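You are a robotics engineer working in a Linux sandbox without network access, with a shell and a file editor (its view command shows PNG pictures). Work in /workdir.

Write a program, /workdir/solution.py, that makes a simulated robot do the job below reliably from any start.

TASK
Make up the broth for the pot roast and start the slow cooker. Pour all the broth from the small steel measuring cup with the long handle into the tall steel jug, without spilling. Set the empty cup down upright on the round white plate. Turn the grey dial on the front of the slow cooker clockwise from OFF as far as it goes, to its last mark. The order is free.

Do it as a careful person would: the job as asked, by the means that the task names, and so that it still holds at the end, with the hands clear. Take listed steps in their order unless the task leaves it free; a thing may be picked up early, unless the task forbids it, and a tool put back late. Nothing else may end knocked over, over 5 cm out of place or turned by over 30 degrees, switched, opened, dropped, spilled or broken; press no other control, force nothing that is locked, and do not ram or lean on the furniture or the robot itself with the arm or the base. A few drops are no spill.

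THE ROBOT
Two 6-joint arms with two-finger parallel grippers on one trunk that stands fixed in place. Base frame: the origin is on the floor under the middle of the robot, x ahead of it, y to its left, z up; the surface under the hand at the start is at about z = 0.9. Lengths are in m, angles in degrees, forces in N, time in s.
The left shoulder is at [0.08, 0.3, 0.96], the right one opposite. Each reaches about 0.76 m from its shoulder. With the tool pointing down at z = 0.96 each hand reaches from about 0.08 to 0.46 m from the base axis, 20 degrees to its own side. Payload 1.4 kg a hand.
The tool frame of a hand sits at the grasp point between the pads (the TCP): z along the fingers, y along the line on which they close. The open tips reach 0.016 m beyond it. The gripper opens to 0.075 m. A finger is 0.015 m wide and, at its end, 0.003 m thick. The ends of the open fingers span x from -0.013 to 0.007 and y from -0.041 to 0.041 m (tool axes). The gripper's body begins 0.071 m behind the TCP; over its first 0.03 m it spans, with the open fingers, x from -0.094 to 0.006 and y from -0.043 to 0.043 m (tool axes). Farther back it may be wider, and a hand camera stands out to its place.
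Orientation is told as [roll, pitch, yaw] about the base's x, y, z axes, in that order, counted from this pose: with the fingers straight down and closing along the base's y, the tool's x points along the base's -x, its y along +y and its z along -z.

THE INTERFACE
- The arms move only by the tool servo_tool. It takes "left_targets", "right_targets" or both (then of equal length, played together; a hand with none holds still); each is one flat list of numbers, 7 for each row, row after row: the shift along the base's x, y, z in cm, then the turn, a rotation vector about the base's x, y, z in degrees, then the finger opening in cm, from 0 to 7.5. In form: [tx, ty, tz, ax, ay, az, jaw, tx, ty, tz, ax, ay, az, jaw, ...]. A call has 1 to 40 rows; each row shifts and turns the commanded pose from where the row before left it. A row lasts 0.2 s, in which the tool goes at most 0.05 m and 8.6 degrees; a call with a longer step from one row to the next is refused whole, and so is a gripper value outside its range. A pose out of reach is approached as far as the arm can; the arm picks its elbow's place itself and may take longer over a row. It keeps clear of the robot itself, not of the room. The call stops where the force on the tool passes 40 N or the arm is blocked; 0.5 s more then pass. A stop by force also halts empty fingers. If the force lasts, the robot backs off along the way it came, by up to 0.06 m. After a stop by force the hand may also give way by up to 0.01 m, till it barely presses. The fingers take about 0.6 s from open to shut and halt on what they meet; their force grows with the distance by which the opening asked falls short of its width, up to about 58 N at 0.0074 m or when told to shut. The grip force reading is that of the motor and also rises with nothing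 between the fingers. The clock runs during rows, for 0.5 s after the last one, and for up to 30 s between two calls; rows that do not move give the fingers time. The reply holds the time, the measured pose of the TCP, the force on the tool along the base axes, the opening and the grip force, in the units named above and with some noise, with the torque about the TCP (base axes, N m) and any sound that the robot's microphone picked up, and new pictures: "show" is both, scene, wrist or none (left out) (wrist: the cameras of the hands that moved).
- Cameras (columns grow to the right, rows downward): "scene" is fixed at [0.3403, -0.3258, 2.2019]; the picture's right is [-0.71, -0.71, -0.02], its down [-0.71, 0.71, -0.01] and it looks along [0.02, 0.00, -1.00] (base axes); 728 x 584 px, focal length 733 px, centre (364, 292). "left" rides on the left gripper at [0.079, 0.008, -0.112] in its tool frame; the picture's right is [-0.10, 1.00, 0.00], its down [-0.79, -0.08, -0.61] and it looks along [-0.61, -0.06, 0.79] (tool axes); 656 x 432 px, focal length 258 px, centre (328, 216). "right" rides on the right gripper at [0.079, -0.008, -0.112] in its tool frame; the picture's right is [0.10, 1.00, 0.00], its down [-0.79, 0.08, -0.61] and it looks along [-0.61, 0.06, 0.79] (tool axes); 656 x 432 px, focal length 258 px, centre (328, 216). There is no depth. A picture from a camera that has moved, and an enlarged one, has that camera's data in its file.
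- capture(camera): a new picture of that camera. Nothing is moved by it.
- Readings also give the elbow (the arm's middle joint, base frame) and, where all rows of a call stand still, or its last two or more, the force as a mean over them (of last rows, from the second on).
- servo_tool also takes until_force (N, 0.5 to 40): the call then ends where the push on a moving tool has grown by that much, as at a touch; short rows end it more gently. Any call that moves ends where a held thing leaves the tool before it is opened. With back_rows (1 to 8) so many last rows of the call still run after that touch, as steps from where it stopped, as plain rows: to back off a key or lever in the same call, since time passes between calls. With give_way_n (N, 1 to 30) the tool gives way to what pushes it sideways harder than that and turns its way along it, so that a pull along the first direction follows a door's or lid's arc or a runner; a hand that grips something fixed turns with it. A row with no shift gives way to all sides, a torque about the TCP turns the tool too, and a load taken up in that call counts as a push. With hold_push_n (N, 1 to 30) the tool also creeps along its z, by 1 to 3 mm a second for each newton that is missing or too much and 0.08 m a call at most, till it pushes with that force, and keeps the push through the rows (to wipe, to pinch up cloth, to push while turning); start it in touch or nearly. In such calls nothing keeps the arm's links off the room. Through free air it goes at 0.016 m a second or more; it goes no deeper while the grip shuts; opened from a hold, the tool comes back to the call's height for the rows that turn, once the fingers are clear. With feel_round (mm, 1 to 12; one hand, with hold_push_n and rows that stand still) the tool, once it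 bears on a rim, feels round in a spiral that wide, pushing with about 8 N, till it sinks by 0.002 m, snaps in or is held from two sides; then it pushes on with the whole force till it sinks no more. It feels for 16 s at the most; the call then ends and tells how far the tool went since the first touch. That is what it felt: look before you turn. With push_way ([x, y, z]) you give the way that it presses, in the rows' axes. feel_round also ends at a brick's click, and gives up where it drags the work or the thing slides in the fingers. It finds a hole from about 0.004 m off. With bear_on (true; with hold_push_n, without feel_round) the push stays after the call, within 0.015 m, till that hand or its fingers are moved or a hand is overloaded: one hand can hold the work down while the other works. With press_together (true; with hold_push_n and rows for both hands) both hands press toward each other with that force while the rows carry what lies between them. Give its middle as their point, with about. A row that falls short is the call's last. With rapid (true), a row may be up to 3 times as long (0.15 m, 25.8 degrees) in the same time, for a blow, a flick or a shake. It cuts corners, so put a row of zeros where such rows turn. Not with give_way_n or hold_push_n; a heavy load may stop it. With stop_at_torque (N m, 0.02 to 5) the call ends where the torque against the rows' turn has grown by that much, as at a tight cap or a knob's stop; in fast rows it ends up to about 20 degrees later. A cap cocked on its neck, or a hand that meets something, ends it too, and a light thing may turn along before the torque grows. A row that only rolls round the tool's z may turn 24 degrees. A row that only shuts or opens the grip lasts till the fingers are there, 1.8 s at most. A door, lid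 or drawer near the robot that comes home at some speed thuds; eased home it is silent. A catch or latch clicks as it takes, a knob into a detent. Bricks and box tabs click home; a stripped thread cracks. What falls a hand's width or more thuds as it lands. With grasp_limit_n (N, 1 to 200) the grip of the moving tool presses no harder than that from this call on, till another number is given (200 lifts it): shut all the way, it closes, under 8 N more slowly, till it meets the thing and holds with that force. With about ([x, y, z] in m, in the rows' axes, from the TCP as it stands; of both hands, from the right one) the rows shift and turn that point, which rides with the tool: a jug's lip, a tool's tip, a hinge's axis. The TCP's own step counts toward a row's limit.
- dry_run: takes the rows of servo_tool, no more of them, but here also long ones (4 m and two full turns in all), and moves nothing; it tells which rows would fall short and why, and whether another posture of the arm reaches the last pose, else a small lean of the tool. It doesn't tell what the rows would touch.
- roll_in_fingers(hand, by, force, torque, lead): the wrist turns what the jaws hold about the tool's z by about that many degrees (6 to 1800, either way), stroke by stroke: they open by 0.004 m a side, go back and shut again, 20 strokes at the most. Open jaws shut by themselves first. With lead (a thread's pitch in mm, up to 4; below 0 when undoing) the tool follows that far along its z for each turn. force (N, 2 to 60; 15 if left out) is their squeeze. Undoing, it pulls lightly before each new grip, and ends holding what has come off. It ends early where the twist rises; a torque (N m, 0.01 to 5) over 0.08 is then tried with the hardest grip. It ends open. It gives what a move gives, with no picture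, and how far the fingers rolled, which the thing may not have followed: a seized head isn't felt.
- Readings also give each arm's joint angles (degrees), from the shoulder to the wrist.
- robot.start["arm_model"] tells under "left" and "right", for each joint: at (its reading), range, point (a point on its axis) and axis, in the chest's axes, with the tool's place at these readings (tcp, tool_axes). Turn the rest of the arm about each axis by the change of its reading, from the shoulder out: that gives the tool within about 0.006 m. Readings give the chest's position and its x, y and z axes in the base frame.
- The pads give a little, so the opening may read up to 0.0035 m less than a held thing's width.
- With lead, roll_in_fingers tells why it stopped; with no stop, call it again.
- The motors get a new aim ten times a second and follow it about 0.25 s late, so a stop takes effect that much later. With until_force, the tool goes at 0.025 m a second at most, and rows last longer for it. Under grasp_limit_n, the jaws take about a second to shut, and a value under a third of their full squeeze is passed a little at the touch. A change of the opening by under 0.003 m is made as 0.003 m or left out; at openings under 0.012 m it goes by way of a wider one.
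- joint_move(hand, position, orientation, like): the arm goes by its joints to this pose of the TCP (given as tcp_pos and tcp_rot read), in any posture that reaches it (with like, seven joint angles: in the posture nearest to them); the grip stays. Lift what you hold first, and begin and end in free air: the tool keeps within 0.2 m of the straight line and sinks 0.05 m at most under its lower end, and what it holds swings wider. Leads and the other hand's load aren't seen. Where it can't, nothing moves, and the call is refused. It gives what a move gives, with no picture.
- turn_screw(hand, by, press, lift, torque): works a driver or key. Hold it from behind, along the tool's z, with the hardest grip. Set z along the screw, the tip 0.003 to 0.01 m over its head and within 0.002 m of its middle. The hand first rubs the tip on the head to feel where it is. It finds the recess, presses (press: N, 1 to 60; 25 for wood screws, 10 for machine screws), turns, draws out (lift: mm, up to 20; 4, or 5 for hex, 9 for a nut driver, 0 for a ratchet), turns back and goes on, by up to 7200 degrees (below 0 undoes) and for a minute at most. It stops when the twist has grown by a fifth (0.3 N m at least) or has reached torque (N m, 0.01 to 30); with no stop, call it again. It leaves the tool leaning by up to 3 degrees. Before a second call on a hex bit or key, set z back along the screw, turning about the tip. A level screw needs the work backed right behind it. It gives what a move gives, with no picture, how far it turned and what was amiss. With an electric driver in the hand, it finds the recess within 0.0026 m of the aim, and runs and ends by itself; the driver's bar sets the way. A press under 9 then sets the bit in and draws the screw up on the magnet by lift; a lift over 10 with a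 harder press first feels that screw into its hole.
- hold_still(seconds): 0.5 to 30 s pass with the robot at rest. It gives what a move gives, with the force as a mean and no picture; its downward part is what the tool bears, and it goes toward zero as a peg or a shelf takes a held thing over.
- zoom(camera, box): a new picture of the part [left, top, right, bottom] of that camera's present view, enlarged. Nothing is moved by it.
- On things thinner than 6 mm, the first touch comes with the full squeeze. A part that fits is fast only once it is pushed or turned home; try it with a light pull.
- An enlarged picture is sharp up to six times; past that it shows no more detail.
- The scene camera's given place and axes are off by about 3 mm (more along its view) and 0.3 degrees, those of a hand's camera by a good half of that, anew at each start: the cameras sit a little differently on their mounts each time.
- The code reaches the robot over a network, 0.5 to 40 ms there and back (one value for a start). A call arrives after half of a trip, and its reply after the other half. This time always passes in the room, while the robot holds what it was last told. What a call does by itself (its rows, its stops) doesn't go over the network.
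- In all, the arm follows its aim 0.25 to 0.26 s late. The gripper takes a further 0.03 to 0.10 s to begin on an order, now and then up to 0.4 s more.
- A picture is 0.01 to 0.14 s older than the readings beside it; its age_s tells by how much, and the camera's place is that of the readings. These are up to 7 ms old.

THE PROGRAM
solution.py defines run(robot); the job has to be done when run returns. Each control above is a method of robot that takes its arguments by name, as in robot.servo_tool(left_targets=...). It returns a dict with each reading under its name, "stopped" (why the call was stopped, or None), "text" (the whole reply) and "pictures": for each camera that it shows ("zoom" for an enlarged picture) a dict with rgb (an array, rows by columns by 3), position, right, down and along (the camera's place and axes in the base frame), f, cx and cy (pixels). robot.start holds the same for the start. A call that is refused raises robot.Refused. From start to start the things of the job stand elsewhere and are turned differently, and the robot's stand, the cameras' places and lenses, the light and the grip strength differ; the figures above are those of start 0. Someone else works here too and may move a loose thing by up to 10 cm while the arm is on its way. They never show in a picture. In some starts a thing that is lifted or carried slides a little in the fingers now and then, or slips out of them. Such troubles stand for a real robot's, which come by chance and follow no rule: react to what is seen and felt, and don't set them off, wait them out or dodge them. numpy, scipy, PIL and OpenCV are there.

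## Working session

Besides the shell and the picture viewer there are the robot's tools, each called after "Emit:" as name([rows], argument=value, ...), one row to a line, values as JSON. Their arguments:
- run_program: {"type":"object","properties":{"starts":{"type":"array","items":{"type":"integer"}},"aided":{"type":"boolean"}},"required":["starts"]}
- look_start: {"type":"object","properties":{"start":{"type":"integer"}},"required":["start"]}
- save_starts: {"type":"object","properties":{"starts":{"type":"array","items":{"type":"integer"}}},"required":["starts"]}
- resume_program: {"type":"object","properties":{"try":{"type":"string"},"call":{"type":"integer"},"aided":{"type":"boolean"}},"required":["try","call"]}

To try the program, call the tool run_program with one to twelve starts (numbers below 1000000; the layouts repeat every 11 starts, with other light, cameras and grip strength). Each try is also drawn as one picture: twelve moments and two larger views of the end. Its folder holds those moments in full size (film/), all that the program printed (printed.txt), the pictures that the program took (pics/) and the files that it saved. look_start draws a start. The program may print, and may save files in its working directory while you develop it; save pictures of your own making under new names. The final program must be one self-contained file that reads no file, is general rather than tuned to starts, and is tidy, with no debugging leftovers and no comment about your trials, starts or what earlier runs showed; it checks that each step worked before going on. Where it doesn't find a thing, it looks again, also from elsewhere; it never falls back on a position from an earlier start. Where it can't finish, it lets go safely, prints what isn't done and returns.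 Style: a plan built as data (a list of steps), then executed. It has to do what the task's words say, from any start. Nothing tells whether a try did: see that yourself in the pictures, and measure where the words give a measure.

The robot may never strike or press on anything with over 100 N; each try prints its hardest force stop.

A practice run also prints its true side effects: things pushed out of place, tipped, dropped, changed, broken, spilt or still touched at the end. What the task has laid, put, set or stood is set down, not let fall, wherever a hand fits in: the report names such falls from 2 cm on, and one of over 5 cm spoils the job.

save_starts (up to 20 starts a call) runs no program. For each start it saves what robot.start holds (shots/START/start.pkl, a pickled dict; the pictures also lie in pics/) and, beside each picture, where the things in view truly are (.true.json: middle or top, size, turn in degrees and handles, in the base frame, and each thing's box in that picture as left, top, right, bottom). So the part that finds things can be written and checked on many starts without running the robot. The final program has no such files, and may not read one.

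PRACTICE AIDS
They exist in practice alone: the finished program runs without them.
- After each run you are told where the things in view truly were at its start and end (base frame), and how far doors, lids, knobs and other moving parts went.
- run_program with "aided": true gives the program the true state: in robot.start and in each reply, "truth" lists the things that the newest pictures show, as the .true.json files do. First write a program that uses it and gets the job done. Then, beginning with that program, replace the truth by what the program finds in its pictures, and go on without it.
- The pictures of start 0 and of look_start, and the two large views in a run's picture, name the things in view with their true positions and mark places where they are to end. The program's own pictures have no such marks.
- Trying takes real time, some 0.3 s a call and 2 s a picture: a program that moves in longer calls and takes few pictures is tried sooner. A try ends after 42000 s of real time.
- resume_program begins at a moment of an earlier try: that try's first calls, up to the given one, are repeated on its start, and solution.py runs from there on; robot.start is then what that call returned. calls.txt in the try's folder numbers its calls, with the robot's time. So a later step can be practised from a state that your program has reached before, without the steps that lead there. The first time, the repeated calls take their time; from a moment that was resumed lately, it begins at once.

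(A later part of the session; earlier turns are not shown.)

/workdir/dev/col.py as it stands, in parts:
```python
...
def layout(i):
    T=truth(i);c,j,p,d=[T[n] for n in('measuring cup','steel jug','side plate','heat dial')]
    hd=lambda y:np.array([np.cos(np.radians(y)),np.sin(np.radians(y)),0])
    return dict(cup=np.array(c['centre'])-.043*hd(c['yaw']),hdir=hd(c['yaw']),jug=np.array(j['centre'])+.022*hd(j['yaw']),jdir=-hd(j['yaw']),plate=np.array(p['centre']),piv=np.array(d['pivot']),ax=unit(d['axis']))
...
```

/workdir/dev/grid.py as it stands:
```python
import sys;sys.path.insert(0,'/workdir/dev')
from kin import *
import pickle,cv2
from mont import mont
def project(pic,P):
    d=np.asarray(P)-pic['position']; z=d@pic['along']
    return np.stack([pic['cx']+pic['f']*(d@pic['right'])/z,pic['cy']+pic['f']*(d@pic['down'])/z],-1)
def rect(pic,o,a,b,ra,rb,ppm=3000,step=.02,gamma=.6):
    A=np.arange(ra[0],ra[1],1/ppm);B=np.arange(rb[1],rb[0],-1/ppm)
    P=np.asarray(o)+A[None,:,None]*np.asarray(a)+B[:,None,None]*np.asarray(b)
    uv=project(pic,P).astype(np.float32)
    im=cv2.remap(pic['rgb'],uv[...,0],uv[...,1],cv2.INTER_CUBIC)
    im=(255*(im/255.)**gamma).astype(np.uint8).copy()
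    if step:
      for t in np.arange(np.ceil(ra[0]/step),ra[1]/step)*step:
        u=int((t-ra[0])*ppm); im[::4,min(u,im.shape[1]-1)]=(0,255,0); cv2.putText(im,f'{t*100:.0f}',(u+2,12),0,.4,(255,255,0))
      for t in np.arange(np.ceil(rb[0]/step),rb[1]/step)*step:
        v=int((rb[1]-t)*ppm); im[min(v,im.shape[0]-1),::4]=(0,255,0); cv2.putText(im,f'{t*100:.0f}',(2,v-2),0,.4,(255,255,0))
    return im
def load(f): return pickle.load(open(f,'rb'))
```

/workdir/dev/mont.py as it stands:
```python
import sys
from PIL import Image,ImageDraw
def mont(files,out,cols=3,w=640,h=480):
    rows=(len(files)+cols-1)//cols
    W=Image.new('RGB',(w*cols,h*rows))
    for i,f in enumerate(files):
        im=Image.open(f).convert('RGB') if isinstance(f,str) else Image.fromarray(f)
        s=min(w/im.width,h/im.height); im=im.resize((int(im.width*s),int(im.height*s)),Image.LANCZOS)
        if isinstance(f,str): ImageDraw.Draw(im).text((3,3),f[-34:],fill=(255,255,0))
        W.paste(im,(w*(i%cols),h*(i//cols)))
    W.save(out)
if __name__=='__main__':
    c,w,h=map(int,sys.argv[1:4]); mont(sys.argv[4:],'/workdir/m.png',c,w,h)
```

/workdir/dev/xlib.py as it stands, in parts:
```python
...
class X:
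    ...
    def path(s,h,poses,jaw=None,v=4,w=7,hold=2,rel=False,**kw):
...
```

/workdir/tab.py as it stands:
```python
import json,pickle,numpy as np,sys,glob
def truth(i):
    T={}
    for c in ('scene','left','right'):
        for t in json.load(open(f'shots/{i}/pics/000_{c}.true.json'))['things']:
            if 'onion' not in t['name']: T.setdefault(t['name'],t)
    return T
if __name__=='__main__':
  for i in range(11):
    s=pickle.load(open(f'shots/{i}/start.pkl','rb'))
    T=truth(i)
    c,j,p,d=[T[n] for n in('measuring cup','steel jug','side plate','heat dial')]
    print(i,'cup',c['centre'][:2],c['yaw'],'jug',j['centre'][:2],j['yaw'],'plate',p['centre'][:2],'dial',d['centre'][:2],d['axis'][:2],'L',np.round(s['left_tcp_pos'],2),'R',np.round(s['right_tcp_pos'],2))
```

```bash
cd /workdir/runs/004_start2; sed -n 5,47p printed.txt | cut -c1-140 | sed "s/'handles.*//; s/TRUE steel jug//; s/gap.*//" | paste - - - | sed 's/  */ /g'; python3 ../../dev/mont.py 4 480 340 b.png cs.png ds.png e.png g.png h.png i.png is.png j.png k-20.png k20.png l.png
```

```text
r t 10.7 err [-1. -2. 3.] [ 0.1 -0.4 0.2] F [-5.7, -3.0, -3.6] [-0.04, 0.06, -0.05] 	r t 12.6 err [ 2. 0. -5.] [-0.2 0.3 0.1] F [2.3, 1.1, -0.2] [-0.03, 0.05, 0.02] 	r t 14.2 err [ 0. -1. 0.] [ 0.1 0. -0.3] F [2.7, 0.0, -0.9] [0.14, 0.1, 0.02] 
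 {'centre': [0.546, -0.194, 0.965], 'yaw': 61.0, 'tilt': 1, 'foot_top_z': [0.899, 1.031], 	r t 16.0 err [ -6. 0. -13.] [-0.2 2.3 0.1] F [-4.6, -2.2, -6.5] [0.27, -0.17, 0.04] 	 {'centre': [0.538, -0.194, 0.966], 'yaw': 61.0, 'tilt': 2, 'foot_top_z': [0.899, 1.033], 
[ 0.5299 -0.1292 1.0125] [-5.94, -3.11, -7.63]	r t 17.8 err [ -7. -0. -12.] [-0.6 2.7 0.1] F [-5.1, -2.1, -10.1] [0.34, -0.09, 0.04] 	 {'centre': [0.529, -0.195, 0.969], 'yaw': 61.0, 'tilt': 4, 'foot_top_z': [0.898, 1.039], 
[ 0.5231 -0.1295 1.0156] [-7.43, -3.29, -9.41]	r t 19.5 err [-5. -2. -9.] [-0.6 2.3 0.1] F [-6.5, -2.9, -9.3] [0.29, 0.08, 0.03] 	 {'centre': [0.521, -0.197, 0.974], 'yaw': 62.0, 'tilt': 7, 'foot_top_z': [0.899, 1.049], 
[ 0.5177 -0.131 1.0216] [-6.71, -2.94, -10.74]	r t 21.3 err [1. 1. 1.] [ 0.3 -0.1 -0. ] F [-4.6, -2.1, -10.2] [0.34, 0.08, 0.0] 	 {'centre': [0.522, -0.195, 0.99], 'yaw': 62.0, 'tilt': 7, 'foot_top_z': [0.916, 1.064], 
[ 0.5183 -0.1298 1.0376] [-5.18, -2.43, -9.98]	r t 23.0 err [2. 1. 0.] [ 0.1 -0.1 0.1] F [-7.1, -2.8, -9.6] [0.35, 0.07, 0.02] 	 {'centre': [0.524, -0.194, 1.005], 'yaw': 62.0, 'tilt': 7, 'foot_top_z': [0.931, 1.079], 
[ 0.5198 -0.1289 1.0527] [-7.47, -3.14, -11.32]	r t 24.8 err [1. 0. 1.] [0. 0. 0.] F [-4.8, -2.3, -9.4] [0.36, 0.07, -0.01] 	 {'centre': [0.524, -0.193, 1.02], 'yaw': 62.0, 'tilt': 6, 'foot_top_z': [0.946, 1.094], 
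[ 0.5204 -0.1288 1.0683] [-5.84, -2.45, -10.55]	r t 30.6 err [-2. 7. 1.] [ 3.3 0.8 -1.4] F [-2.9, 1.6, -9.6] [0.34, 0.06, -0.06] 	 {'centre': [0.501, -0.409, 1.019], 'yaw': 61.0, 'tilt': 7, 'foot_top_z': [0.946, 1.092], 
r t 32.4 err [-0. 0. -5.] [0.3 1.2 0.2] F [5.4, -1.4, -2.6] [0.38, 0.24, -0.04] 	 {'centre': [0.5, -0.409, 0.999], 'yaw': 61.0, 'tilt': 8, 'foot_top_z': [0.924, 1.073], 	[ 0.4981 -0.3417 1.0494] [6.91, -1.76, -2.44]
r t 34.1 err [-0. -0. -0.] [0. 0. 0.] F [6.5, 0.1, -4.8] [0.36, 0.24, -0.08] 	 {'centre': [0.5, -0.409, 0.983], 'yaw': 61.0, 'tilt': 8, 'foot_top_z': [0.909, 1.058], 	[ 0.498 -0.3418 1.034 ] [7.05, -1.55, -3.0]
r t 35.9 err [-1. 1. 2.] [-0. -0.5 0.1] F [5.2, -1.3, -3.7] [0.3, 0.23, -0.07] 	 {'centre': [0.499, -0.409, 0.971], 'yaw': 61.0, 'tilt': 7, 'foot_top_z': [0.897, 1.044], 	[ 0.497 -0.341 1.0209] [6.8, -1.99, -2.47]
r t 37.6 err [ 3. -1. 12.] [-0.4 -2.1 -0.1] F [4.2, -0.6, -1.2] [0.26, 0.21, -0.11] 	 {'centre': [0.504, -0.41, 0.969], 'yaw': 61.0, 'tilt': 5, 'foot_top_z': [0.897, 1.04], 	[ 0.5 -0.3422 1.0174] [4.7, -0.77, -1.02]
r t 39.4 err [ 4. -1. 11.] [-0.4 -2.4 0.2] F [3.1, -1.1, 1.4] [0.17, 0.06, -0.12] 	 {'centre': [0.511, -0.411, 0.967], 'yaw': 61.0, 'tilt': 3, 'foot_top_z': [0.899, 1.035], 	[ 0.504 -0.3427 1.0136] [4.54, -1.12, 1.53]
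r t 41.4 err [ 4. -0. 12.] [-0.2 -2. 0.2] F [3.2, -1.6, 4.2] [0.18, 0.18, -0.09] 	 {'centre': [0.517, -0.412, 0.965], 'yaw': 61.0, 'tilt': 1, 'foot_top_z': [0.9, 1.03], 	[ 0.5079 -0.3428 1.0107] [3.19, -1.18, 4.7]
r t 42.9 err [ 8. -3. 2.] [-1.1 -2.5 0.6] F [6.9, -1.3, 2.7] [0.03, 0.12, 0.01] 		
```

View /workdir/m.png

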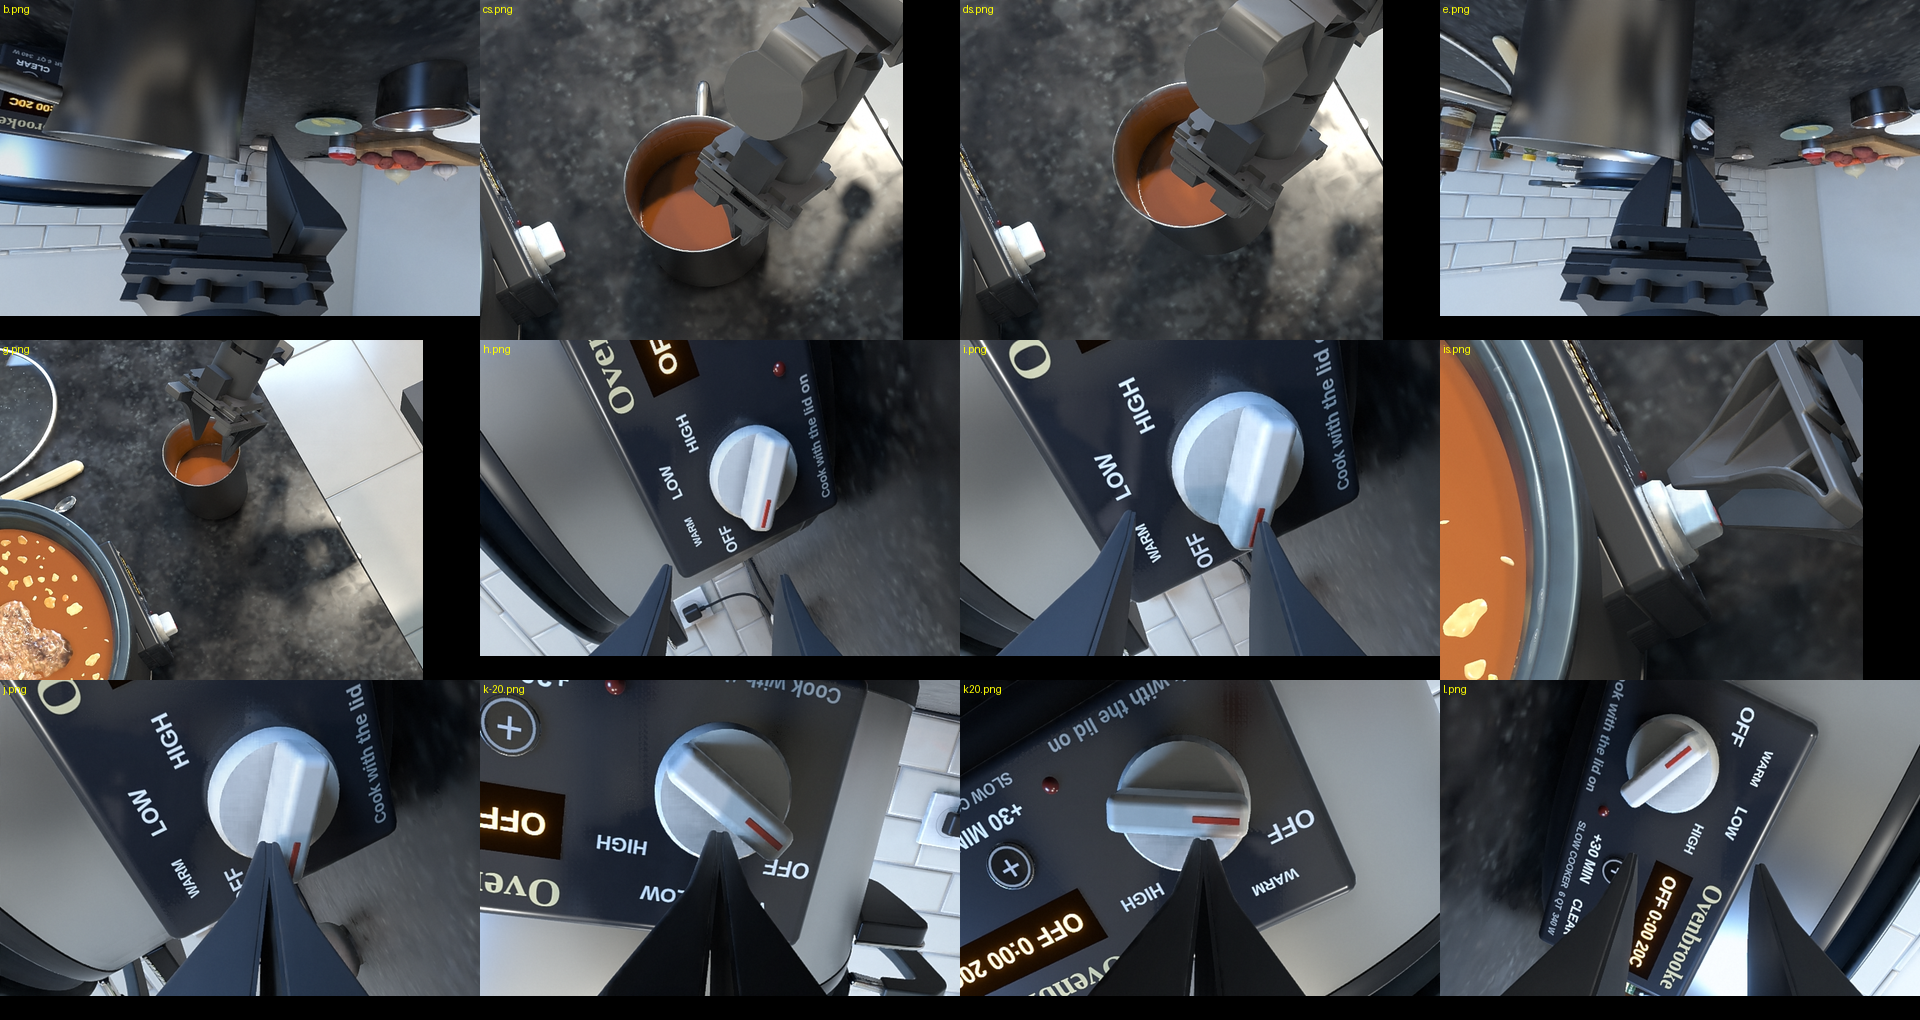

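Emit:
save_starts(starts=[20,21,22,23,24,25,26,27,28,29,30,31,32,33,34,35,36,37,38,39])

```text
shots/20: start.pkl, pics/000_scene.true.json, pics/000_right.true.json, pics/000_left.true.json
shots/21: start.pkl, pics/000_scene.true.json, pics/000_right.true.json, pics/000_left.true.json
shots/22: start.pkl, pics/000_scene.true.json, pics/000_right.true.json, pics/000_left.true.json
shots/23: start.pkl, pics/000_scene.true.json, pics/000_right.true.json, pics/000_left.true.json
shots/24: start.pkl, pics/000_scene.true.json, pics/000_right.true.json, pics/000_left.true.json
shots/25: start.pkl, pics/000_scene.true.json, pics/000_right.true.json, pics/000_left.true.json
shots/26: start.pkl, pics/000_scene.true.json, pics/000_right.true.json, pics/000_left.true.json
shots/27: start.pkl, pics/000_scene.true.json, pics/000_right.true.json, pics/000_left.true.json
shots/28: start.pkl, pics/000_scene.true.json, pics/000_right.true.json, pics/000_left.true.json
shots/29: start.pkl, pics/000_scene.true.json, pics/000_right.true.json, pics/000_left.true.json
shots/30: start.pkl, pics/000_scene.true.json, pics/000_right.true.json, pics/000_left.true.json
shots/31: start.pkl, pics/000_scene.true.json, pics/000_right.true.json, pics/000_left.true.json
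shots/32: start.pkl, pics/000_scene.true.json, pics/000_right.true.json, pics/000_left.true.json
shots/33: start.pkl, pics/000_scene.true.json, pics/000_right.true.json, pics/000_left.true.json
shots/34: start.pkl, pics/000_scene.true.json, pics/000_right.true.json, pics/000_left.true.json
shots/35: start.pkl, pics/000_scene.true.json, pics/000_right.true.json, pics/000_left.true.json
shots/36: start.pkl, pics/000_scene.true.json, pics/000_right.true.json, pics/000_left.true.json
shots/37: start.pkl, pics/000_scene.true.json, pics/000_right.true.json, pics/000_left.true.json
shots/38: start.pkl, pics/000_scene.true.json, pics/000_right.true.json, pics/000_left.true.json
shots/39: start.pkl, pics/000_scene.true.json, pics/000_right.true.json, pics/000_left.true.json
```

Emit:
save_starts(starts=[40,41,42,43,44,45,46,47,48,49,50,51,52,53,54,55,56,57,58,59])

```text
shots/40: start.pkl, pics/000_scene.true.json, pics/000_right.true.json, pics/000_left.true.json
shots/41: start.pkl, pics/000_scene.true.json, pics/000_right.true.json, pics/000_left.true.json
shots/42: start.pkl, pics/000_scene.true.json, pics/000_right.true.json, pics/000_left.true.json
shots/43: start.pkl, pics/000_scene.true.json, pics/000_right.true.json, pics/000_left.true.json
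shots/44: start.pkl, pics/000_scene.true.json, pics/000_right.true.json, pics/000_left.true.json
shots/45: start.pkl, pics/000_scene.true.json, pics/000_right.true.json, pics/000_left.true.json
shots/46: start.pkl, pics/000_scene.true.json, pics/000_right.true.json, pics/000_left.true.json
shots/47: start.pkl, pics/000_scene.true.json, pics/000_right.true.json, pics/000_left.true.json
shots/48: start.pkl, pics/000_scene.true.json, pics/000_right.true.json, pics/000_left.true.json
shots/49: start.pkl, pics/000_scene.true.json, pics/000_right.true.json, pics/000_left.true.json
shots/50: start.pkl, pics/000_scene.true.json, pics/000_right.true.json, pics/000_left.true.json
shots/51: start.pkl, pics/000_scene.true.json, pics/000_right.true.json, pics/000_left.true.json
shots/52: start.pkl, pics/000_scene.true.json, pics/000_right.true.json, pics/000_left.true.json
shots/53: start.pkl, pics/000_scene.true.json, pics/000_right.true.json, pics/000_left.true.json
shots/54: start.pkl, pics/000_scene.true.json, pics/000_right.true.json, pics/000_left.true.json
shots/55: start.pkl, pics/000_scene.true.json, pics/000_right.true.json, pics/000_left.true.json
shots/56: start.pkl, pics/000_scene.true.json, pics/000_right.true.json, pics/000_left.true.json
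shots/57: start.pkl, pics/000_scene.true.json, pics/000_right.true.json, pics/000_left.true.json
shots/58: start.pkl, pics/000_scene.true.json, pics/000_right.true.json, pics/000_left.true.json
shots/59: start.pkl, pics/000_scene.true.json, pics/000_right.true.json, pics/000_left.true.json
```

Emit:
save_starts(starts=[60,61,62,63,64,65,66,67,68,69,70,71,72,73,74,75,76,77,78,79])

```text
shots/60: start.pkl, pics/000_scene.true.json, pics/000_right.true.json, pics/000_left.true.json
shots/61: start.pkl, pics/000_scene.true.json, pics/000_right.true.json, pics/000_left.true.json
shots/62: start.pkl, pics/000_scene.true.json, pics/000_right.true.json, pics/000_left.true.json
shots/63: start.pkl, pics/000_scene.true.json, pics/000_right.true.json, pics/000_left.true.json
shots/64: start.pkl, pics/000_scene.true.json, pics/000_right.true.json, pics/000_left.true.json
shots/65: start.pkl, pics/000_scene.true.json, pics/000_right.true.json, pics/000_left.true.json
shots/66: start.pkl, pics/000_scene.true.json, pics/000_right.true.json, pics/000_left.true.json
shots/67: start.pkl, pics/000_scene.true.json, pics/000_right.true.json, pics/000_left.true.json
shots/68: start.pkl, pics/000_scene.true.json, pics/000_right.true.json, pics/000_left.true.json
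shots/69: start.pkl, pics/000_scene.true.json, pics/000_right.true.json, pics/000_left.true.json
shots/70: start.pkl, pics/000_scene.true.json, pics/000_right.true.json, pics/000_left.true.json
shots/71: start.pkl, pics/000_scene.true.json, pics/000_right.true.json, pics/000_left.true.json
shots/72: start.pkl, pics/000_scene.true.json, pics/000_right.true.json, pics/000_left.true.json
shots/73: start.pkl, pics/000_scene.true.json, pics/000_right.true.json, pics/000_left.true.json
shots/74: start.pkl, pics/000_scene.true.json, pics/000_right.true.json, pics/000_left.true.json
shots/75: start.pkl, pics/000_scene.true.json, pics/000_right.true.json, pics/000_left.true.json
shots/76: start.pkl, pics/000_scene.true.json, pics/000_right.true.json, pics/000_left.true.json
shots/77: start.pkl, pics/000_scene.true.json, pics/000_right.true.json, pics/000_left.true.json
shots/78: start.pkl, pics/000_scene.true.json, pics/000_right.true.json, pics/000_left.true.json
shots/79: start.pkl, pics/000_scene.true.json, pics/000_right.true.json, pics/000_left.true.json
```

Emit:
save_starts(starts=[80,81,82,83,84,85,86,87,88,89,90,91,92,93,94,95,96,97,98,99])

```text
shots/80: start.pkl, pics/000_scene.true.json, pics/000_right.true.json, pics/000_left.true.json
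shots/81: start.pkl, pics/000_scene.true.json, pics/000_right.true.json, pics/000_left.true.json
shots/82: start.pkl, pics/000_scene.true.json, pics/000_right.true.json, pics/000_left.true.json
shots/83: start.pkl, pics/000_scene.true.json, pics/000_right.true.json, pics/000_left.true.json
shots/84: start.pkl, pics/000_scene.true.json, pics/000_right.true.json, pics/000_left.true.json
shots/85: start.pkl, pics/000_scene.true.json, pics/000_right.true.json, pics/000_left.true.json
shots/86: start.pkl, pics/000_scene.true.json, pics/000_right.true.json, pics/000_left.true.json
shots/87: start.pkl, pics/000_scene.true.json, pics/000_right.true.json, pics/000_left.true.json
shots/88: start.pkl, pics/000_scene.true.json, pics/000_right.true.json, pics/000_left.true.json
shots/89: start.pkl, pics/000_scene.true.json, pics/000_right.true.json, pics/000_left.true.json
shots/90: start.pkl, pics/000_scene.true.json, pics/000_right.true.json, pics/000_left.true.json
shots/91: start.pkl, pics/000_scene.true.json, pics/000_right.true.json, pics/000_left.true.json
shots/92: start.pkl, pics/000_scene.true.json, pics/000_right.true.json, pics/000_left.true.json
shots/93: start.pkl, pics/000_scene.true.json, pics/000_right.true.json, pics/000_left.true.json
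shots/94: start.pkl, pics/000_scene.true.json, pics/000_right.true.json, pics/000_left.true.json
shots/95: start.pkl, pics/000_scene.true.json, pics/000_right.true.json, pics/000_left.true.json
shots/96: start.pkl, pics/000_scene.true.json, pics/000_right.true.json, pics/000_left.true.json
shots/97: start.pkl, pics/000_scene.true.json, pics/000_right.true.json, pics/000_left.true.json
shots/98: start.pkl, pics/000_scene.true.json, pics/000_right.true.json, pics/000_left.true.json
shots/99: start.pkl, pics/000_scene.true.json, pics/000_right.true.json, pics/000_left.true.json
```

```bash
cd /workdir; cat > dev/t4.py <<'E'
from grid import *
from col import layout,truth
ims=[];cams=[]
for i in range(100):
    s=load(f'/workdir/shots/{i}/start.pkl');pic=s['pictures']['scene'];L=layout(i%11)
    T=truth(i)
    for n in('measuring cup','steel jug','side plate','heat dial'):
        if n not in T: print(i,'no',n)
        elif T[n]['centre']!=truth(i%11)[n]['centre']: print(i,n,T[n]['centre'],truth(i%11)[n]['centre'])
    cams.append([*(pic['position']-L['piv']),pic['f']])
    ax=L['ax']
    ims.append(rect(pic,L['piv'],np.cross(ax,Z),ax,(-.14,.24),(-.1,.22),500,0,.8))
print(np.min(cams,0),np.max(cams,0))
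mont(ims,'/workdir/m.png',10,190,160)
E
cd dev; python3 t4.py
```

```text
[-6.887e-01 -1.069e-01  9.934e-01  4.607e+02] [4.080e-01 7.805e-01 1.369e+00 8.023e+02]
```

View /workdir/m.png

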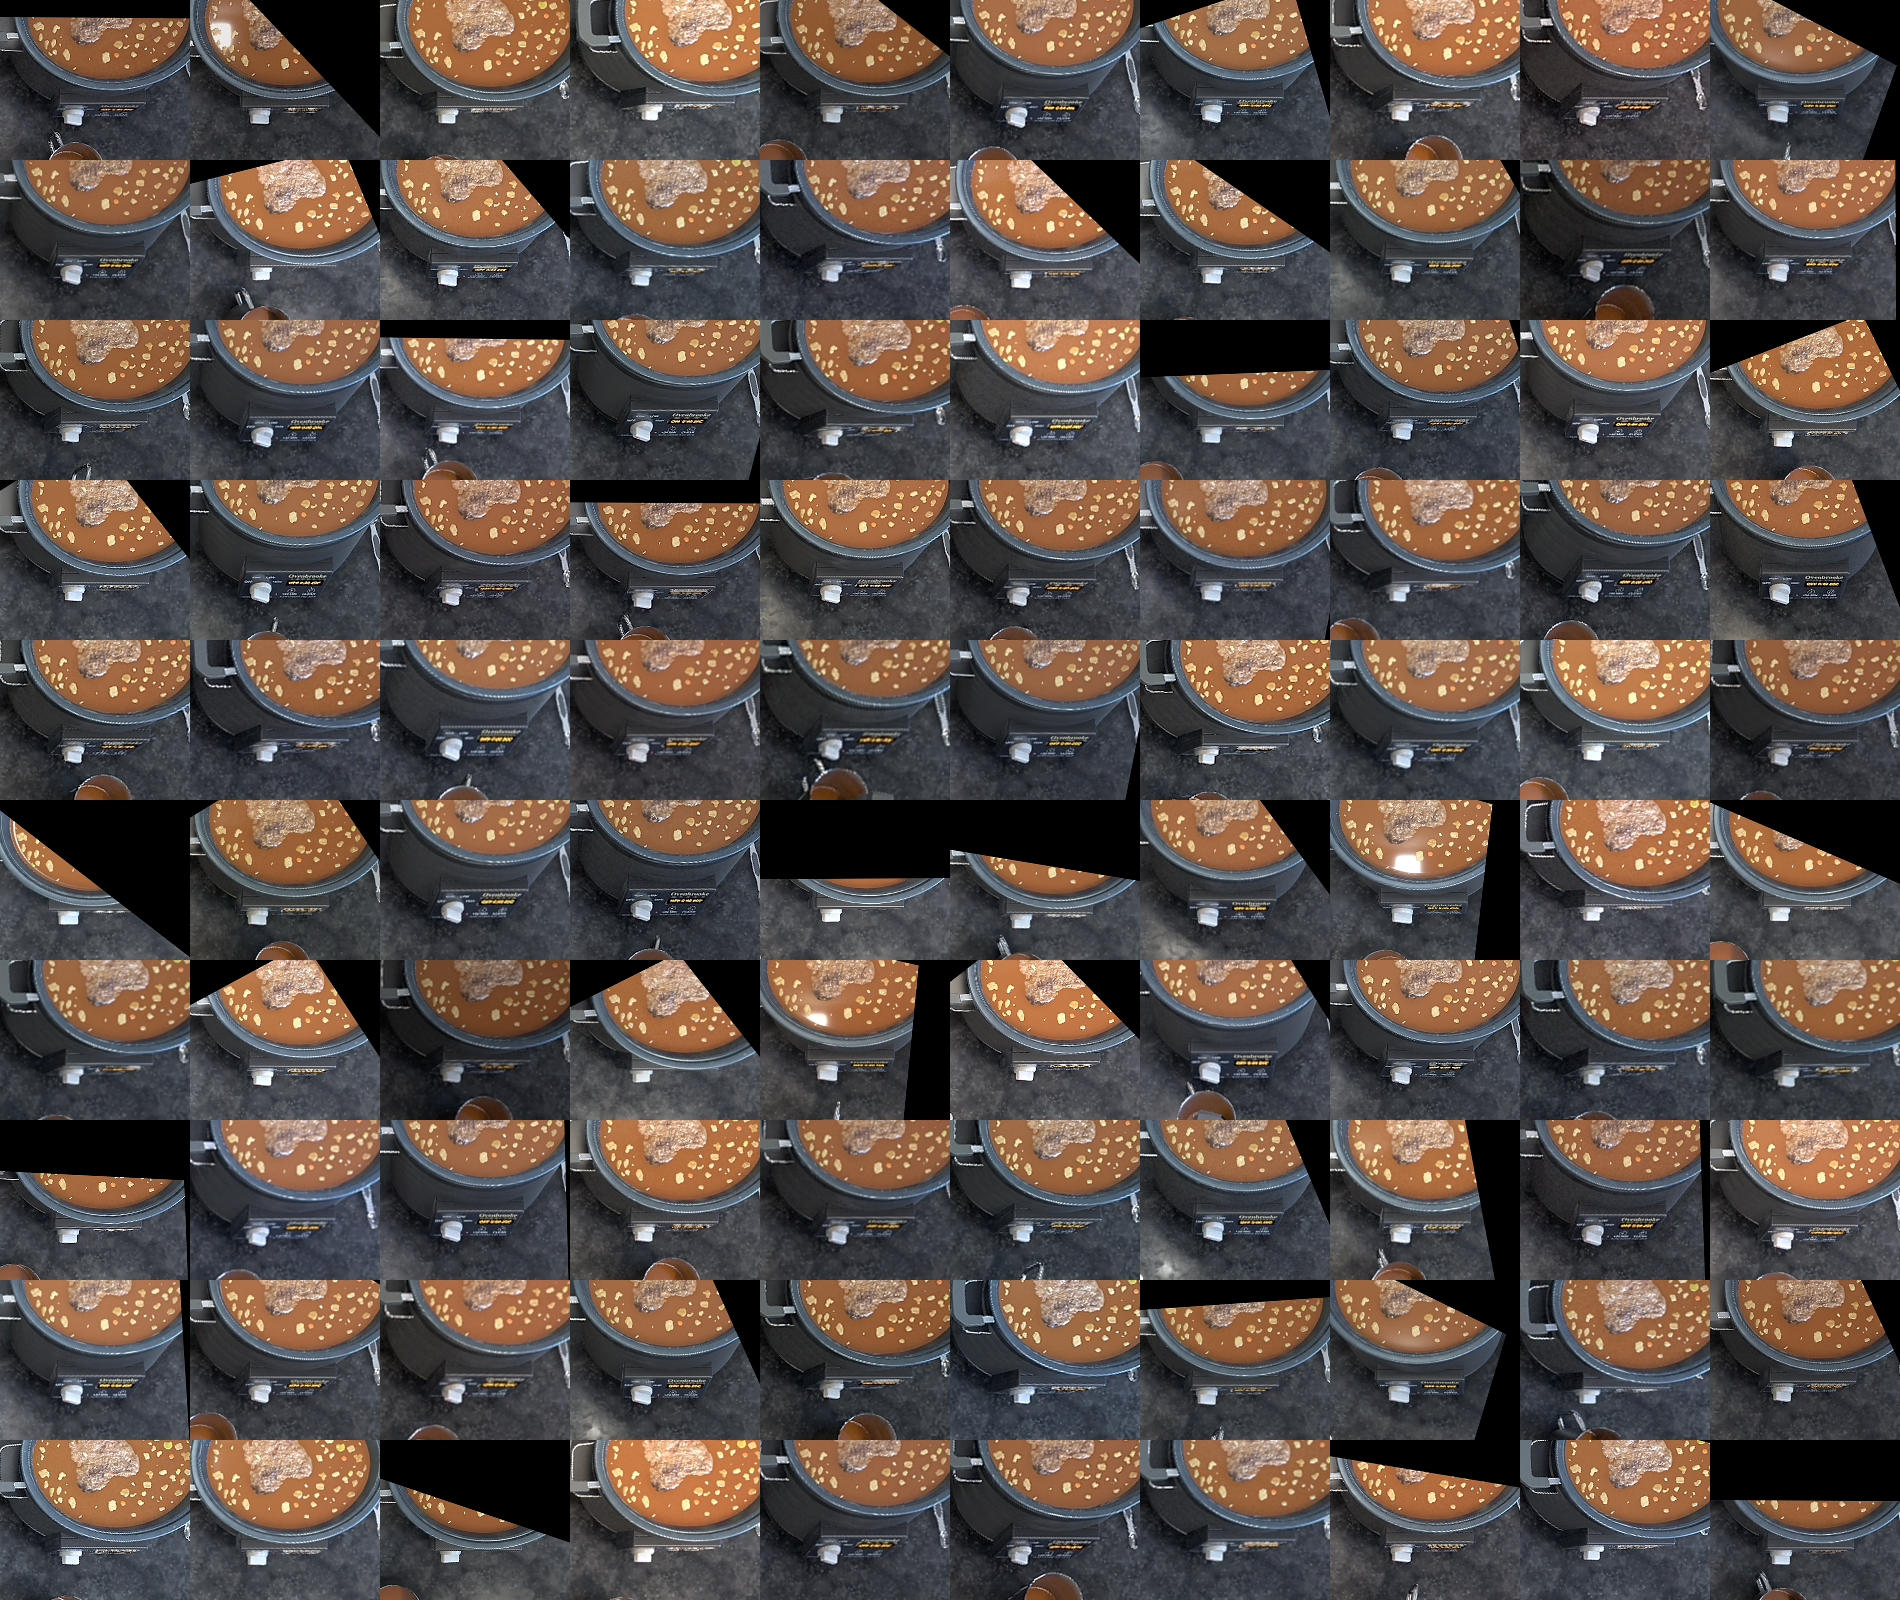

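```bash
mkdir -p /workdir/src; cd /workdir; cat > src/a_geometry.py <<'E'
"""Pour the broth into the jug, set the cup on the plate and turn the slow cooker to its last mark.

Things are found by matching their outlines in the pictures. Every move is checked against the
arm's reach and against the things on the counter before it is made. The job itself is the list
PLAN at the end of the file. Lengths are in metres and angles in degrees, in the base frame.
"""
import itertools
from dataclasses import dataclass, replace

import cv2
import numpy as np
from scipy import ndimage, optimize
from scipy.spatial.transform import Rotation

# ---------------------------------------------------------------------------- sizes

COUNTER = 0.9
CUP_R, CUP_H, HANDLE_END = 0.0385, 0.051, 0.125
JUG_R, JUG_H = 0.0525, 0.127
PLATE_R, PLATE_H, PLATE_FLOOR = 0.099, 0.02, 0.006
DIAL_Z, DIAL_R, DISC_TOP, RIB_TOP = 0.972, 0.021, 0.008, 0.024
DIAL_OFF, DIAL_LAST = -60.0, 60.0
CROCK_AT, CROCK_AXES, CROCK_TOP = (0.15, -0.045), (0.147, 0.18), 1.09

X, Y, Z = np.eye(3)
FINGERS_DOWN = np.diag([-1.0, 1.0, -1.0])


class Trouble(Exception):
    """A step did not work out."""


# ---------------------------------------------------------------------------- geometry

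def unit(v):
    return v / np.linalg.norm(v, axis=-1, keepdims=True)


def turn(axis, angle):
    """Rotation matrix (or a stack of them) about a unit axis."""
    return Rotation.from_rotvec(np.asarray(angle, float)[..., None] * axis, degrees=True).as_matrix()


def rotvec(R):
    return Rotation.from_matrix(R).as_rotvec(degrees=True)


def from_rotvec(v):
    return Rotation.from_rotvec(v, degrees=True).as_matrix()


def heading(angle):
    a = np.radians(angle)
    return np.stack([np.cos(a), np.sin(a), 0 * a], -1)


def bearing(v):
    return np.degrees(np.arctan2(v[..., 1], v[..., 0]))


def wrap(angle):
    return (angle + 180.0) % 360.0 - 180.0


def flat(v):
    return v * np.array([1.0, 1.0, 0.0])


def tool_axes(lean, azimuth, roll=0.0):
    """The tool leaning from straight down toward an azimuth, then rolled about its own z."""
    return turn(Z, azimuth) @ turn(Y, -np.asarray(lean, float)) @ FINGERS_DOWN @ turn(Z, roll)


@dataclass(frozen=True)
class Pose:
    """A place and its axes. Either may be a stack of them."""
    p: np.ndarray
    R: np.ndarray

    def __matmul__(self, other):
        return Pose(self.p + np.einsum('...ij,...j->...i', self.R, other.p), self.R @ other.R)

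    def __getitem__(self, index):
        return Pose(self.p[index], self.R[index])

    def inverse(self):
        back = np.swapaxes(self.R, -1, -2)
        return Pose(-np.einsum('...ij,...j->...i', back, self.p), back)

    def shifted(self, by):
        return Pose(self.p + by, self.R)

    def carry(self, points):
        return self.p[..., None, :] + points @ np.swapaxes(self.R, -1, -2)

    @property
    def yaw(self):
        return float(bearing(self.R[:, 0]))


def upright(p, yaw=0.0):
    return Pose(np.asarray(p, float), turn(Z, yaw))


def stack(poses):
    return Pose(np.array([pose.p for pose in poses]), np.array([pose.R for pose in poses]))


def between(a, b, step=0.02, sweep=6.0):
    """Poses along the straight way from a to b, without a itself."""
    spin = rotvec(b.R @ a.R.T)
    count = int(max(1, np.ceil(np.linalg.norm(b.p - a.p) / step), np.ceil(np.linalg.norm(spin) / sweep)))
    return [Pose(a.p + t * (b.p - a.p), from_rotvec(t * spin) @ a.R) for t in np.arange(1, count + 1) / count]

E
cat > src/b_vision.py <<'E'

# ---------------------------------------------------------------------------- outlines
# An outline is an array of short segments, N x 2 x 3, in a thing's own frame. The cup's and the
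# jug's frames lie in the middle of the rim with x along the handle. The cooker's frame lies at
# the foot of the dial with x pointing into the cooker.

def line(*corners, step=0.004):
    corners = np.array(corners, float)
    parts = [np.linspace(a, b, max(2, int(np.linalg.norm(b - a) / step) + 1))
             for a, b in zip(corners, corners[1:])]
    return np.concatenate([np.stack([part[:-1], part[1:]], 1) for part in parts])


def oval(a, b, centre=(0, 0, 0), count=60):
    points = heading(np.linspace(0, 360, count + 1)) * [a, b, 0] + centre
    return np.stack([points[:-1], points[1:]], 1)


CUP_RIM = oval(CUP_R, CUP_R)
CUP_HANDLE = line((0.045, 0.0083, -0.002), (0.085, 0.0087, -0.001), (0.116, 0.01, 0), (0.123, 0.006, 0),
                  (HANDLE_END, 0, 0),
                  (0.123, -0.006, 0), (0.116, -0.01, 0), (0.085, -0.0087, -0.001), (0.045, -0.0083, -0.002))
CUP_OUTLINE = np.concatenate([CUP_RIM, CUP_HANDLE])
JUG_RIM = oval(JUG_R, JUG_R)
JUG_HANDLE = line((0.058, 0, -0.014), (0.083, 0, -0.014), (0.091, 0, -0.024), step=0.002)
PLATE_RIM = oval(PLATE_R, PLATE_R)
CROCK_RIM = np.concatenate([oval(CROCK_AXES[0] - inset, CROCK_AXES[1] - inset,
                                 (*CROCK_AT, CROCK_TOP - DIAL_Z), 120) for inset in (0, 0.008, 0.016)])
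PANEL_TOP = line((0, 0.035, 0.051), (0, -0.12, 0.051), step=0.002)


# ---------------------------------------------------------------------------- pictures

def pick(layer, uv):
    """A layer's values at pixel places; zero outside the picture."""
    where = (uv.reshape(-1, 2) - 0.5).astype(np.float32)
    count = len(where)
    where = np.pad(where, ((0, -count % 128), (0, 0))).reshape(-1, 128, 2)
    values = cv2.remap(layer, where, None, cv2.INTER_LINEAR)
    return values.reshape(-1, *layer.shape[2:])[:count].reshape(*uv.shape[:-1], *layer.shape[2:])


def edge_field(rgb, blur):
    """The way in which edges run at each pixel, as a doubled angle, weighted by their strength."""
    image = cv2.GaussianBlur(np.sqrt(rgb.astype(np.float32) / 255), (0, 0), max(0.8, 0.5 * blur))
    gx, gy = (cv2.Sobel(image, cv2.CV_32F, *order) * (max(0.8, 0.5 * blur) / 8) for order in ((1, 0), (0, 1)))
    xx, yy, xy = ((a * b).mean(-1) for a, b in ((gx, gx), (gy, gy), (gx, gy)))
    power = xx + yy
    field = np.dstack([yy - xx, -2 * xy]) / (np.sqrt(power * (power + 0.03 ** 2)) + 1e-9)[..., None]
    return cv2.GaussianBlur(field, (0, 0), 0.7 * blur)


class View:
    """A picture with its camera."""

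    def __init__(self, picture):
        self.rgb = np.ascontiguousarray(picture['rgb'])
        self.eye = np.array(picture['position'], float)
        self.axes = np.array([picture[key] for key in ('right', 'down', 'along')], float)
        self.f = picture['f']
        self.centre = np.array([picture['cx'], picture['cy']], float)
        self.size = np.array(self.rgb.shape[1::-1])
        self.fields = {}

    def project(self, points):
        local = (points - self.eye) @ self.axes.T
        return self.centre + self.f * local[..., :2] / np.maximum(local[..., 2:], 1e-3)

    def scale(self, point):
        """Pixels to the metre at a point."""
        return self.f / max(1e-3, (point - self.eye) @ self.axes[2])

    def sees(self, points, border=2):
        uv = self.project(points)
        return ((uv > border) & (uv < self.size - border)).all(-1)

    def colours(self, points):
        return pick(self.rgb, self.project(points)).astype(float)

    def support(self, segments, blur):
        """How well the picture's edges follow each segment, from -1 to 1."""
        if blur not in self.fields:
            self.fields[blur] = edge_field(self.rgb, blur)
        ends = self.project(segments)
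        run = ends[..., 1, :] - ends[..., 0, :]
        field = pick(self.fields[blur], ends.mean(-2))
        u, v = run[..., 0], run[..., 1]
        return (field[..., 0] * (u * u - v * v) + field[..., 1] * 2 * u * v) / (u * u + v * v + 1e-9)

    def match(self, outline, pose, blur=1.5):
        """The mean support for an outline at a pose, or at each of a stack of poses."""
        points = pose.carry(outline.reshape(-1, 3))
        return self.support(points.reshape(*points.shape[:-2], -1, 2, 3), blur).mean(-1)

    def box(self, point, reach):
        """The part of the picture that shows all within reach of a point."""
        half = np.minimum(reach * self.scale(point) * self.size / self.size.min(), self.size / 2)
        middle = np.clip(self.project(point), half, self.size - half)
        return [int(round(value)) for value in (*(middle - half), *(middle + half))]


class TopView:
    """A picture redrawn as a map of the level plane at height z."""
    STEP = 0.002

    def __init__(self, view, z, low=(0.05, -1.1), high=(1.1, 0.8)):
        xs, ys = (np.arange(a, b, self.STEP) for a, b in zip(low, high))
        self.points = np.stack(np.broadcast_arrays(xs[None, :], ys[:, None], z), -1)
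        uv = (view.project(self.points) - 0.5).astype(np.float32)
        self.rgb = cv2.remap(view.rgb, uv, None, cv2.INTER_LINEAR, borderMode=cv2.BORDER_REPLICATE)
        self.seen = view.sees(self.points)

    def peaks(self, score, count, apart=0.03):
        score = np.where(self.seen, score, -np.inf)
        tops = np.argwhere(self.seen & (score == ndimage.maximum_filter(score, int(apart / self.STEP))))
        tops = tops[np.argsort(-score[tuple(tops.T)])[:count]]
        return list(self.points[tuple(tops.T)])

    def rings(self, radius, count):
        """The likeliest middles of circles of this radius."""
        field = edge_field(self.rgb, 1.2) * self.seen[..., None]
        r = radius / self.STEP
        v, u = np.mgrid[-int(r) - 3:int(r) + 4, -int(r) - 3:int(r) + 4]
        band, angle = np.exp(-(np.hypot(u, v) - r) ** 2), 2 * np.arctan2(v, u)
        score = sum(cv2.filter2D(field[..., k], -1, (-band * wave(angle)).astype(np.float32))
                    for k, wave in enumerate((np.cos, np.sin)))
        return self.peaks(score, count)


def is_broth(rgb):
    r, g, b = np.moveaxis(rgb + 1.0, -1, 0)
    return (r > 25) & (r > 1.25 * g) & (r > 1.5 * b) & (g > 0.3 * r) & (g > 1.05 * b)


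def disc(radius, z=0.0):
    return np.concatenate([oval(r, r, (0, 0, z), 16)[:, 0] for r in np.linspace(0.3, 0.85, 4) * radius])


def climb(score, size, count):
    """The point near zero where a score of `count` numbers is highest."""
    simplex = np.vstack([np.zeros(count), size * np.eye(count)])
    return optimize.minimize(lambda x: -score(x), np.zeros(count), method='Nelder-Mead',
                             options=dict(initial_simplex=simplex, xatol=0.02 * size, fatol=1e-4,
                                          maxfev=120 * count)).x


def settle(view, outline, pose, slack=0.004):
    """Slide and turn a pose on its level plane till the outline fits best."""
    def moved(x):
        return Pose(pose.p + [x[0], x[1], 0], turn(Z, 600 * x[2]) @ pose.R)

    for blur in (max(2.0, round(0.7 * slack * view.scale(pose.p))), 1.5):
        pose = moved(climb(lambda x: view.match(outline, moved(x), blur), 1.5 * blur / view.scale(pose.p), 3))
    return pose


def best_yaw(view, outline, place, blur):
    """The yaw at which an outline fits best at a place, and its match there."""
    yaws = np.arange(-180.0, 180.0, 2.0)
    matches = view.match(outline, upright(place, yaws), blur)
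    return yaws[matches.argmax()], matches.max()


# ---------------------------------------------------------------------------- finding things
# Each finder gives a pose and a figure of merit, or None.

def likeliest(found, least):
    found = max(found, key=lambda item: item[1], default=None)
    return found if found and found[1] >= least else None


def find_cup(view, z=COUNTER + CUP_H, **area):
    found = []
    for place in TopView(view, z, **area).rings(CUP_R, 8):
        place = settle(view, CUP_RIM, upright(place)).p
        yaw, _ = best_yaw(view, CUP_HANDLE, place, max(1.5, round(0.002 * view.scale(place))))
        cup = settle(view, CUP_OUTLINE, upright(place, yaw))
        rim, handle = view.match(CUP_RIM, cup), view.match(CUP_HANDLE, cup)
        broth = is_broth(view.colours(cup.carry(disc(CUP_R)))).mean()
        found.append((cup, min(rim, handle) + 0.2 * broth))
    return likeliest(found, 0.0)


def find_jug(view, **area):
    found = []
    for place in TopView(view, COUNTER + JUG_H, **area).rings(JUG_R, 8):
        jug = settle(view, JUG_RIM, upright(place))
        broth = is_broth(view.colours(jug.carry(disc(JUG_R)))).mean()
        around = is_broth(view.colours(jug.carry(oval(1.25 * JUG_R, 1.25 * JUG_R)[:, 0]))).mean()
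        found.append((jug, view.match(JUG_RIM, jug) * min(1.0, 3 * broth) * (1 - around)))
    found = likeliest(found, 0.0)
    if found:
        place = found[0].p
        yaw, _ = best_yaw(view, JUG_HANDLE, place, max(1.5, round(0.004 * view.scale(place))))
        return upright(place, yaw), found[1]


def find_plate(view, **area):
    found = []
    for place in TopView(view, COUNTER + PLATE_H, **area).rings(PLATE_R, 5):
        plate = settle(view, PLATE_RIM, upright(place))
        inside, outside = (np.median(view.colours(plate.carry(oval(r, r)[:, 0])).min(-1))
                           for r in (0.85 * PLATE_R, 1.12 * PLATE_R))
        found.append((plate, view.match(PLATE_RIM, plate) * (inside - outside) / (inside + 1)))
    return likeliest(found, 0.0)


def find_cooker(view):
    """The dial shows as a small pale spot on a dark ground, with the crock's rim behind it."""
    top = TopView(view, DIAL_Z + 0.005)
    pale = np.sqrt(top.rgb.min(-1).astype(np.float32) / 255)
    spot = cv2.GaussianBlur(pale, (0, 0), 4) - cv2.GaussianBlur(pale, (0, 0), 14)
    yaws = np.arange(-180.0, 180.0, 2.0)
    outline = np.concatenate([CROCK_RIM, PANEL_TOP])
    stew = oval(CROCK_AXES[0] - 0.04, CROCK_AXES[1] - 0.04, (*CROCK_AT, 1.06 - DIAL_Z))[:, 0]
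    found = []
    for place in top.peaks(spot, 25):
        cookers = Pose(place - 0.005 * Z + 0.011 * heading(yaws), turn(Z, yaws))
        segments = cookers.carry(outline.reshape(-1, 3)).reshape(len(yaws), -1, 2, 3)
        rim = view.support(segments, 2.5).sum(-1) / (view.sees(segments[:, :, 0]).sum(-1) + 60)
        points = cookers.carry(stew)
        broth = (is_broth(view.colours(points)).sum(-1) + 1) / (view.sees(points).sum(-1) + 2)
        ground = view.colours(place + oval(0.035, 0.035)[:, 0]).min(-1)
        contrast = 1 - np.percentile(ground, 60) / (view.colours(place + disc(0.008)).min(-1).mean() + 1)
        merit = np.maximum(rim, 0) * np.sqrt(broth) * max(contrast, 0)
        found.append((cookers[merit.argmax()], merit.max()))
    return likeliest(found, 0.0)

E
cat > dev/v1.py <<'E'
import sys,time,pickle;sys.path.insert(0,'/workdir/dev')
from col import layout
for f in('a_geometry','b_vision'): exec(open(f'/workdir/src/{f}.py').read())
import builtins
what=sys.argv[1]; E=[]; t=time.time()
_l=likeliest
def likeliest(found,least):
    global second
    s=sorted(found,key=lambda i:-i[1]); second=max([m for p,m in s[1:] if np.linalg.norm(p.p-s[0][0].p)>.03] or [0]); return _l(found,least)
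for i in range(100):
    v=View(pickle.load(open(f'/workdir/shots/{i}/start.pkl','rb'))['pictures']['scene']);L=layout(i%11)
    f,tp,ty={'cup':(find_cup,L['cup'],L['hdir']),'jug':(find_jug,L['jug'],L['jdir']),'plate':(find_plate,L['plate'],None),'cooker':(find_cooker,L['piv'],L['ax'])}[what]
    p,m=f(v); e=(p.p-tp)[:2]*1000; a=0 if ty is None else wrap(p.yaw-bearing(ty))
    E.append([*e,a,m,second])
    if np.hypot(*e)>22 or abs(a)>10 or second>.7*m: print(i,np.round(E[-1],2))
E=np.array(E);np.set_printoptions(suppress=True,precision=2);print(what,'pct',np.percentile(E,[0,5,50,95,100],axis=0).T,(time.time()-t)/100)
E
cd dev; (python3 v1.py cup > /tmp/o1; python3 v1.py jug >/tmp/o2) & (python3 v1.py plate >/tmp/o3; python3 v1.py cooker >/tmp/o4); wait; cat /tmp/o[1-4]
```

```text
cup pct [[ -9.97  -7.44   1.24   6.26   8.25]
 [-13.54  -4.88   0.33   7.89   9.14]
 [ -2.14  -1.56   0.24   1.87   2.52]
 [  0.7    0.78   0.85   0.9    0.92]
 [  0.25   0.31   0.39   0.5    0.55]] 0.35747332572937013
2 [ -1.06   8.64 -54.     0.71   0.  ]
3 [  3.91 -11.14  13.     0.63   0.  ]
24 [  -5.5     4.68 -132.      0.64    0.  ]
41 [  2.96  -3.83 111.     0.63   0.  ]
63 [ 3.63  0.63 41.    0.75  0.  ]
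68 [  -4.14    0.27 -130.      0.64    0.  ]
85 [  -1.61    0.39 -141.      0.6     0.  ]
90 [-4.30e+00  2.09e+00 -5.40e+01  6.70e-01  2.00e-02]
93 [5.7e-01 8.7e-01 3.0e+01 6.9e-01 2.0e-02]
jug pct [[ -11.89   -7.33    0.16    6.13    7.47]
 [ -11.14   -4.57    0.45    8.66   10.21]
 [-141.     -9.35    1.      5.05  111.  ]
 [   0.45    0.54    0.63    0.7     0.75]
 [   0.      0.      0.08    0.25    0.29]] 0.26608298540115355
plate pct [[-10.79  -6.88   1.23   6.43   6.98]
 [-11.99  -5.39   0.48   7.13   8.14]
 [  0.     0.     0.     0.     0.  ]
 [  0.4    0.47   0.61   0.73   0.76]
 [  0.     0.02   0.05   0.13   0.3 ]] 0.24438420057296753
10 [-3.01 -2.62  2.    0.23  0.17]
50 [-3.01  2.62 -2.    0.27  0.19]
55 [172.71  -0.76 -57.     0.32   0.28]
61 [-5.01 -4.62  2.    0.29  0.28]
86 [-3.01  7.38  2.    0.29  0.23]
92 [120.47 126.1  -54.     0.26   0.22]
cooker pct [[-13.01  -9.     0.98   4.99 172.71]
 [-17.38  -7.38  -1.     7.02 126.1 ]
 [-57.    -2.     0.     2.     4.  ]
 [  0.21   0.25   0.29   0.34   0.35]
 [  0.03   0.05   0.15   0.2    0.28]] 0.5926257872581482
```

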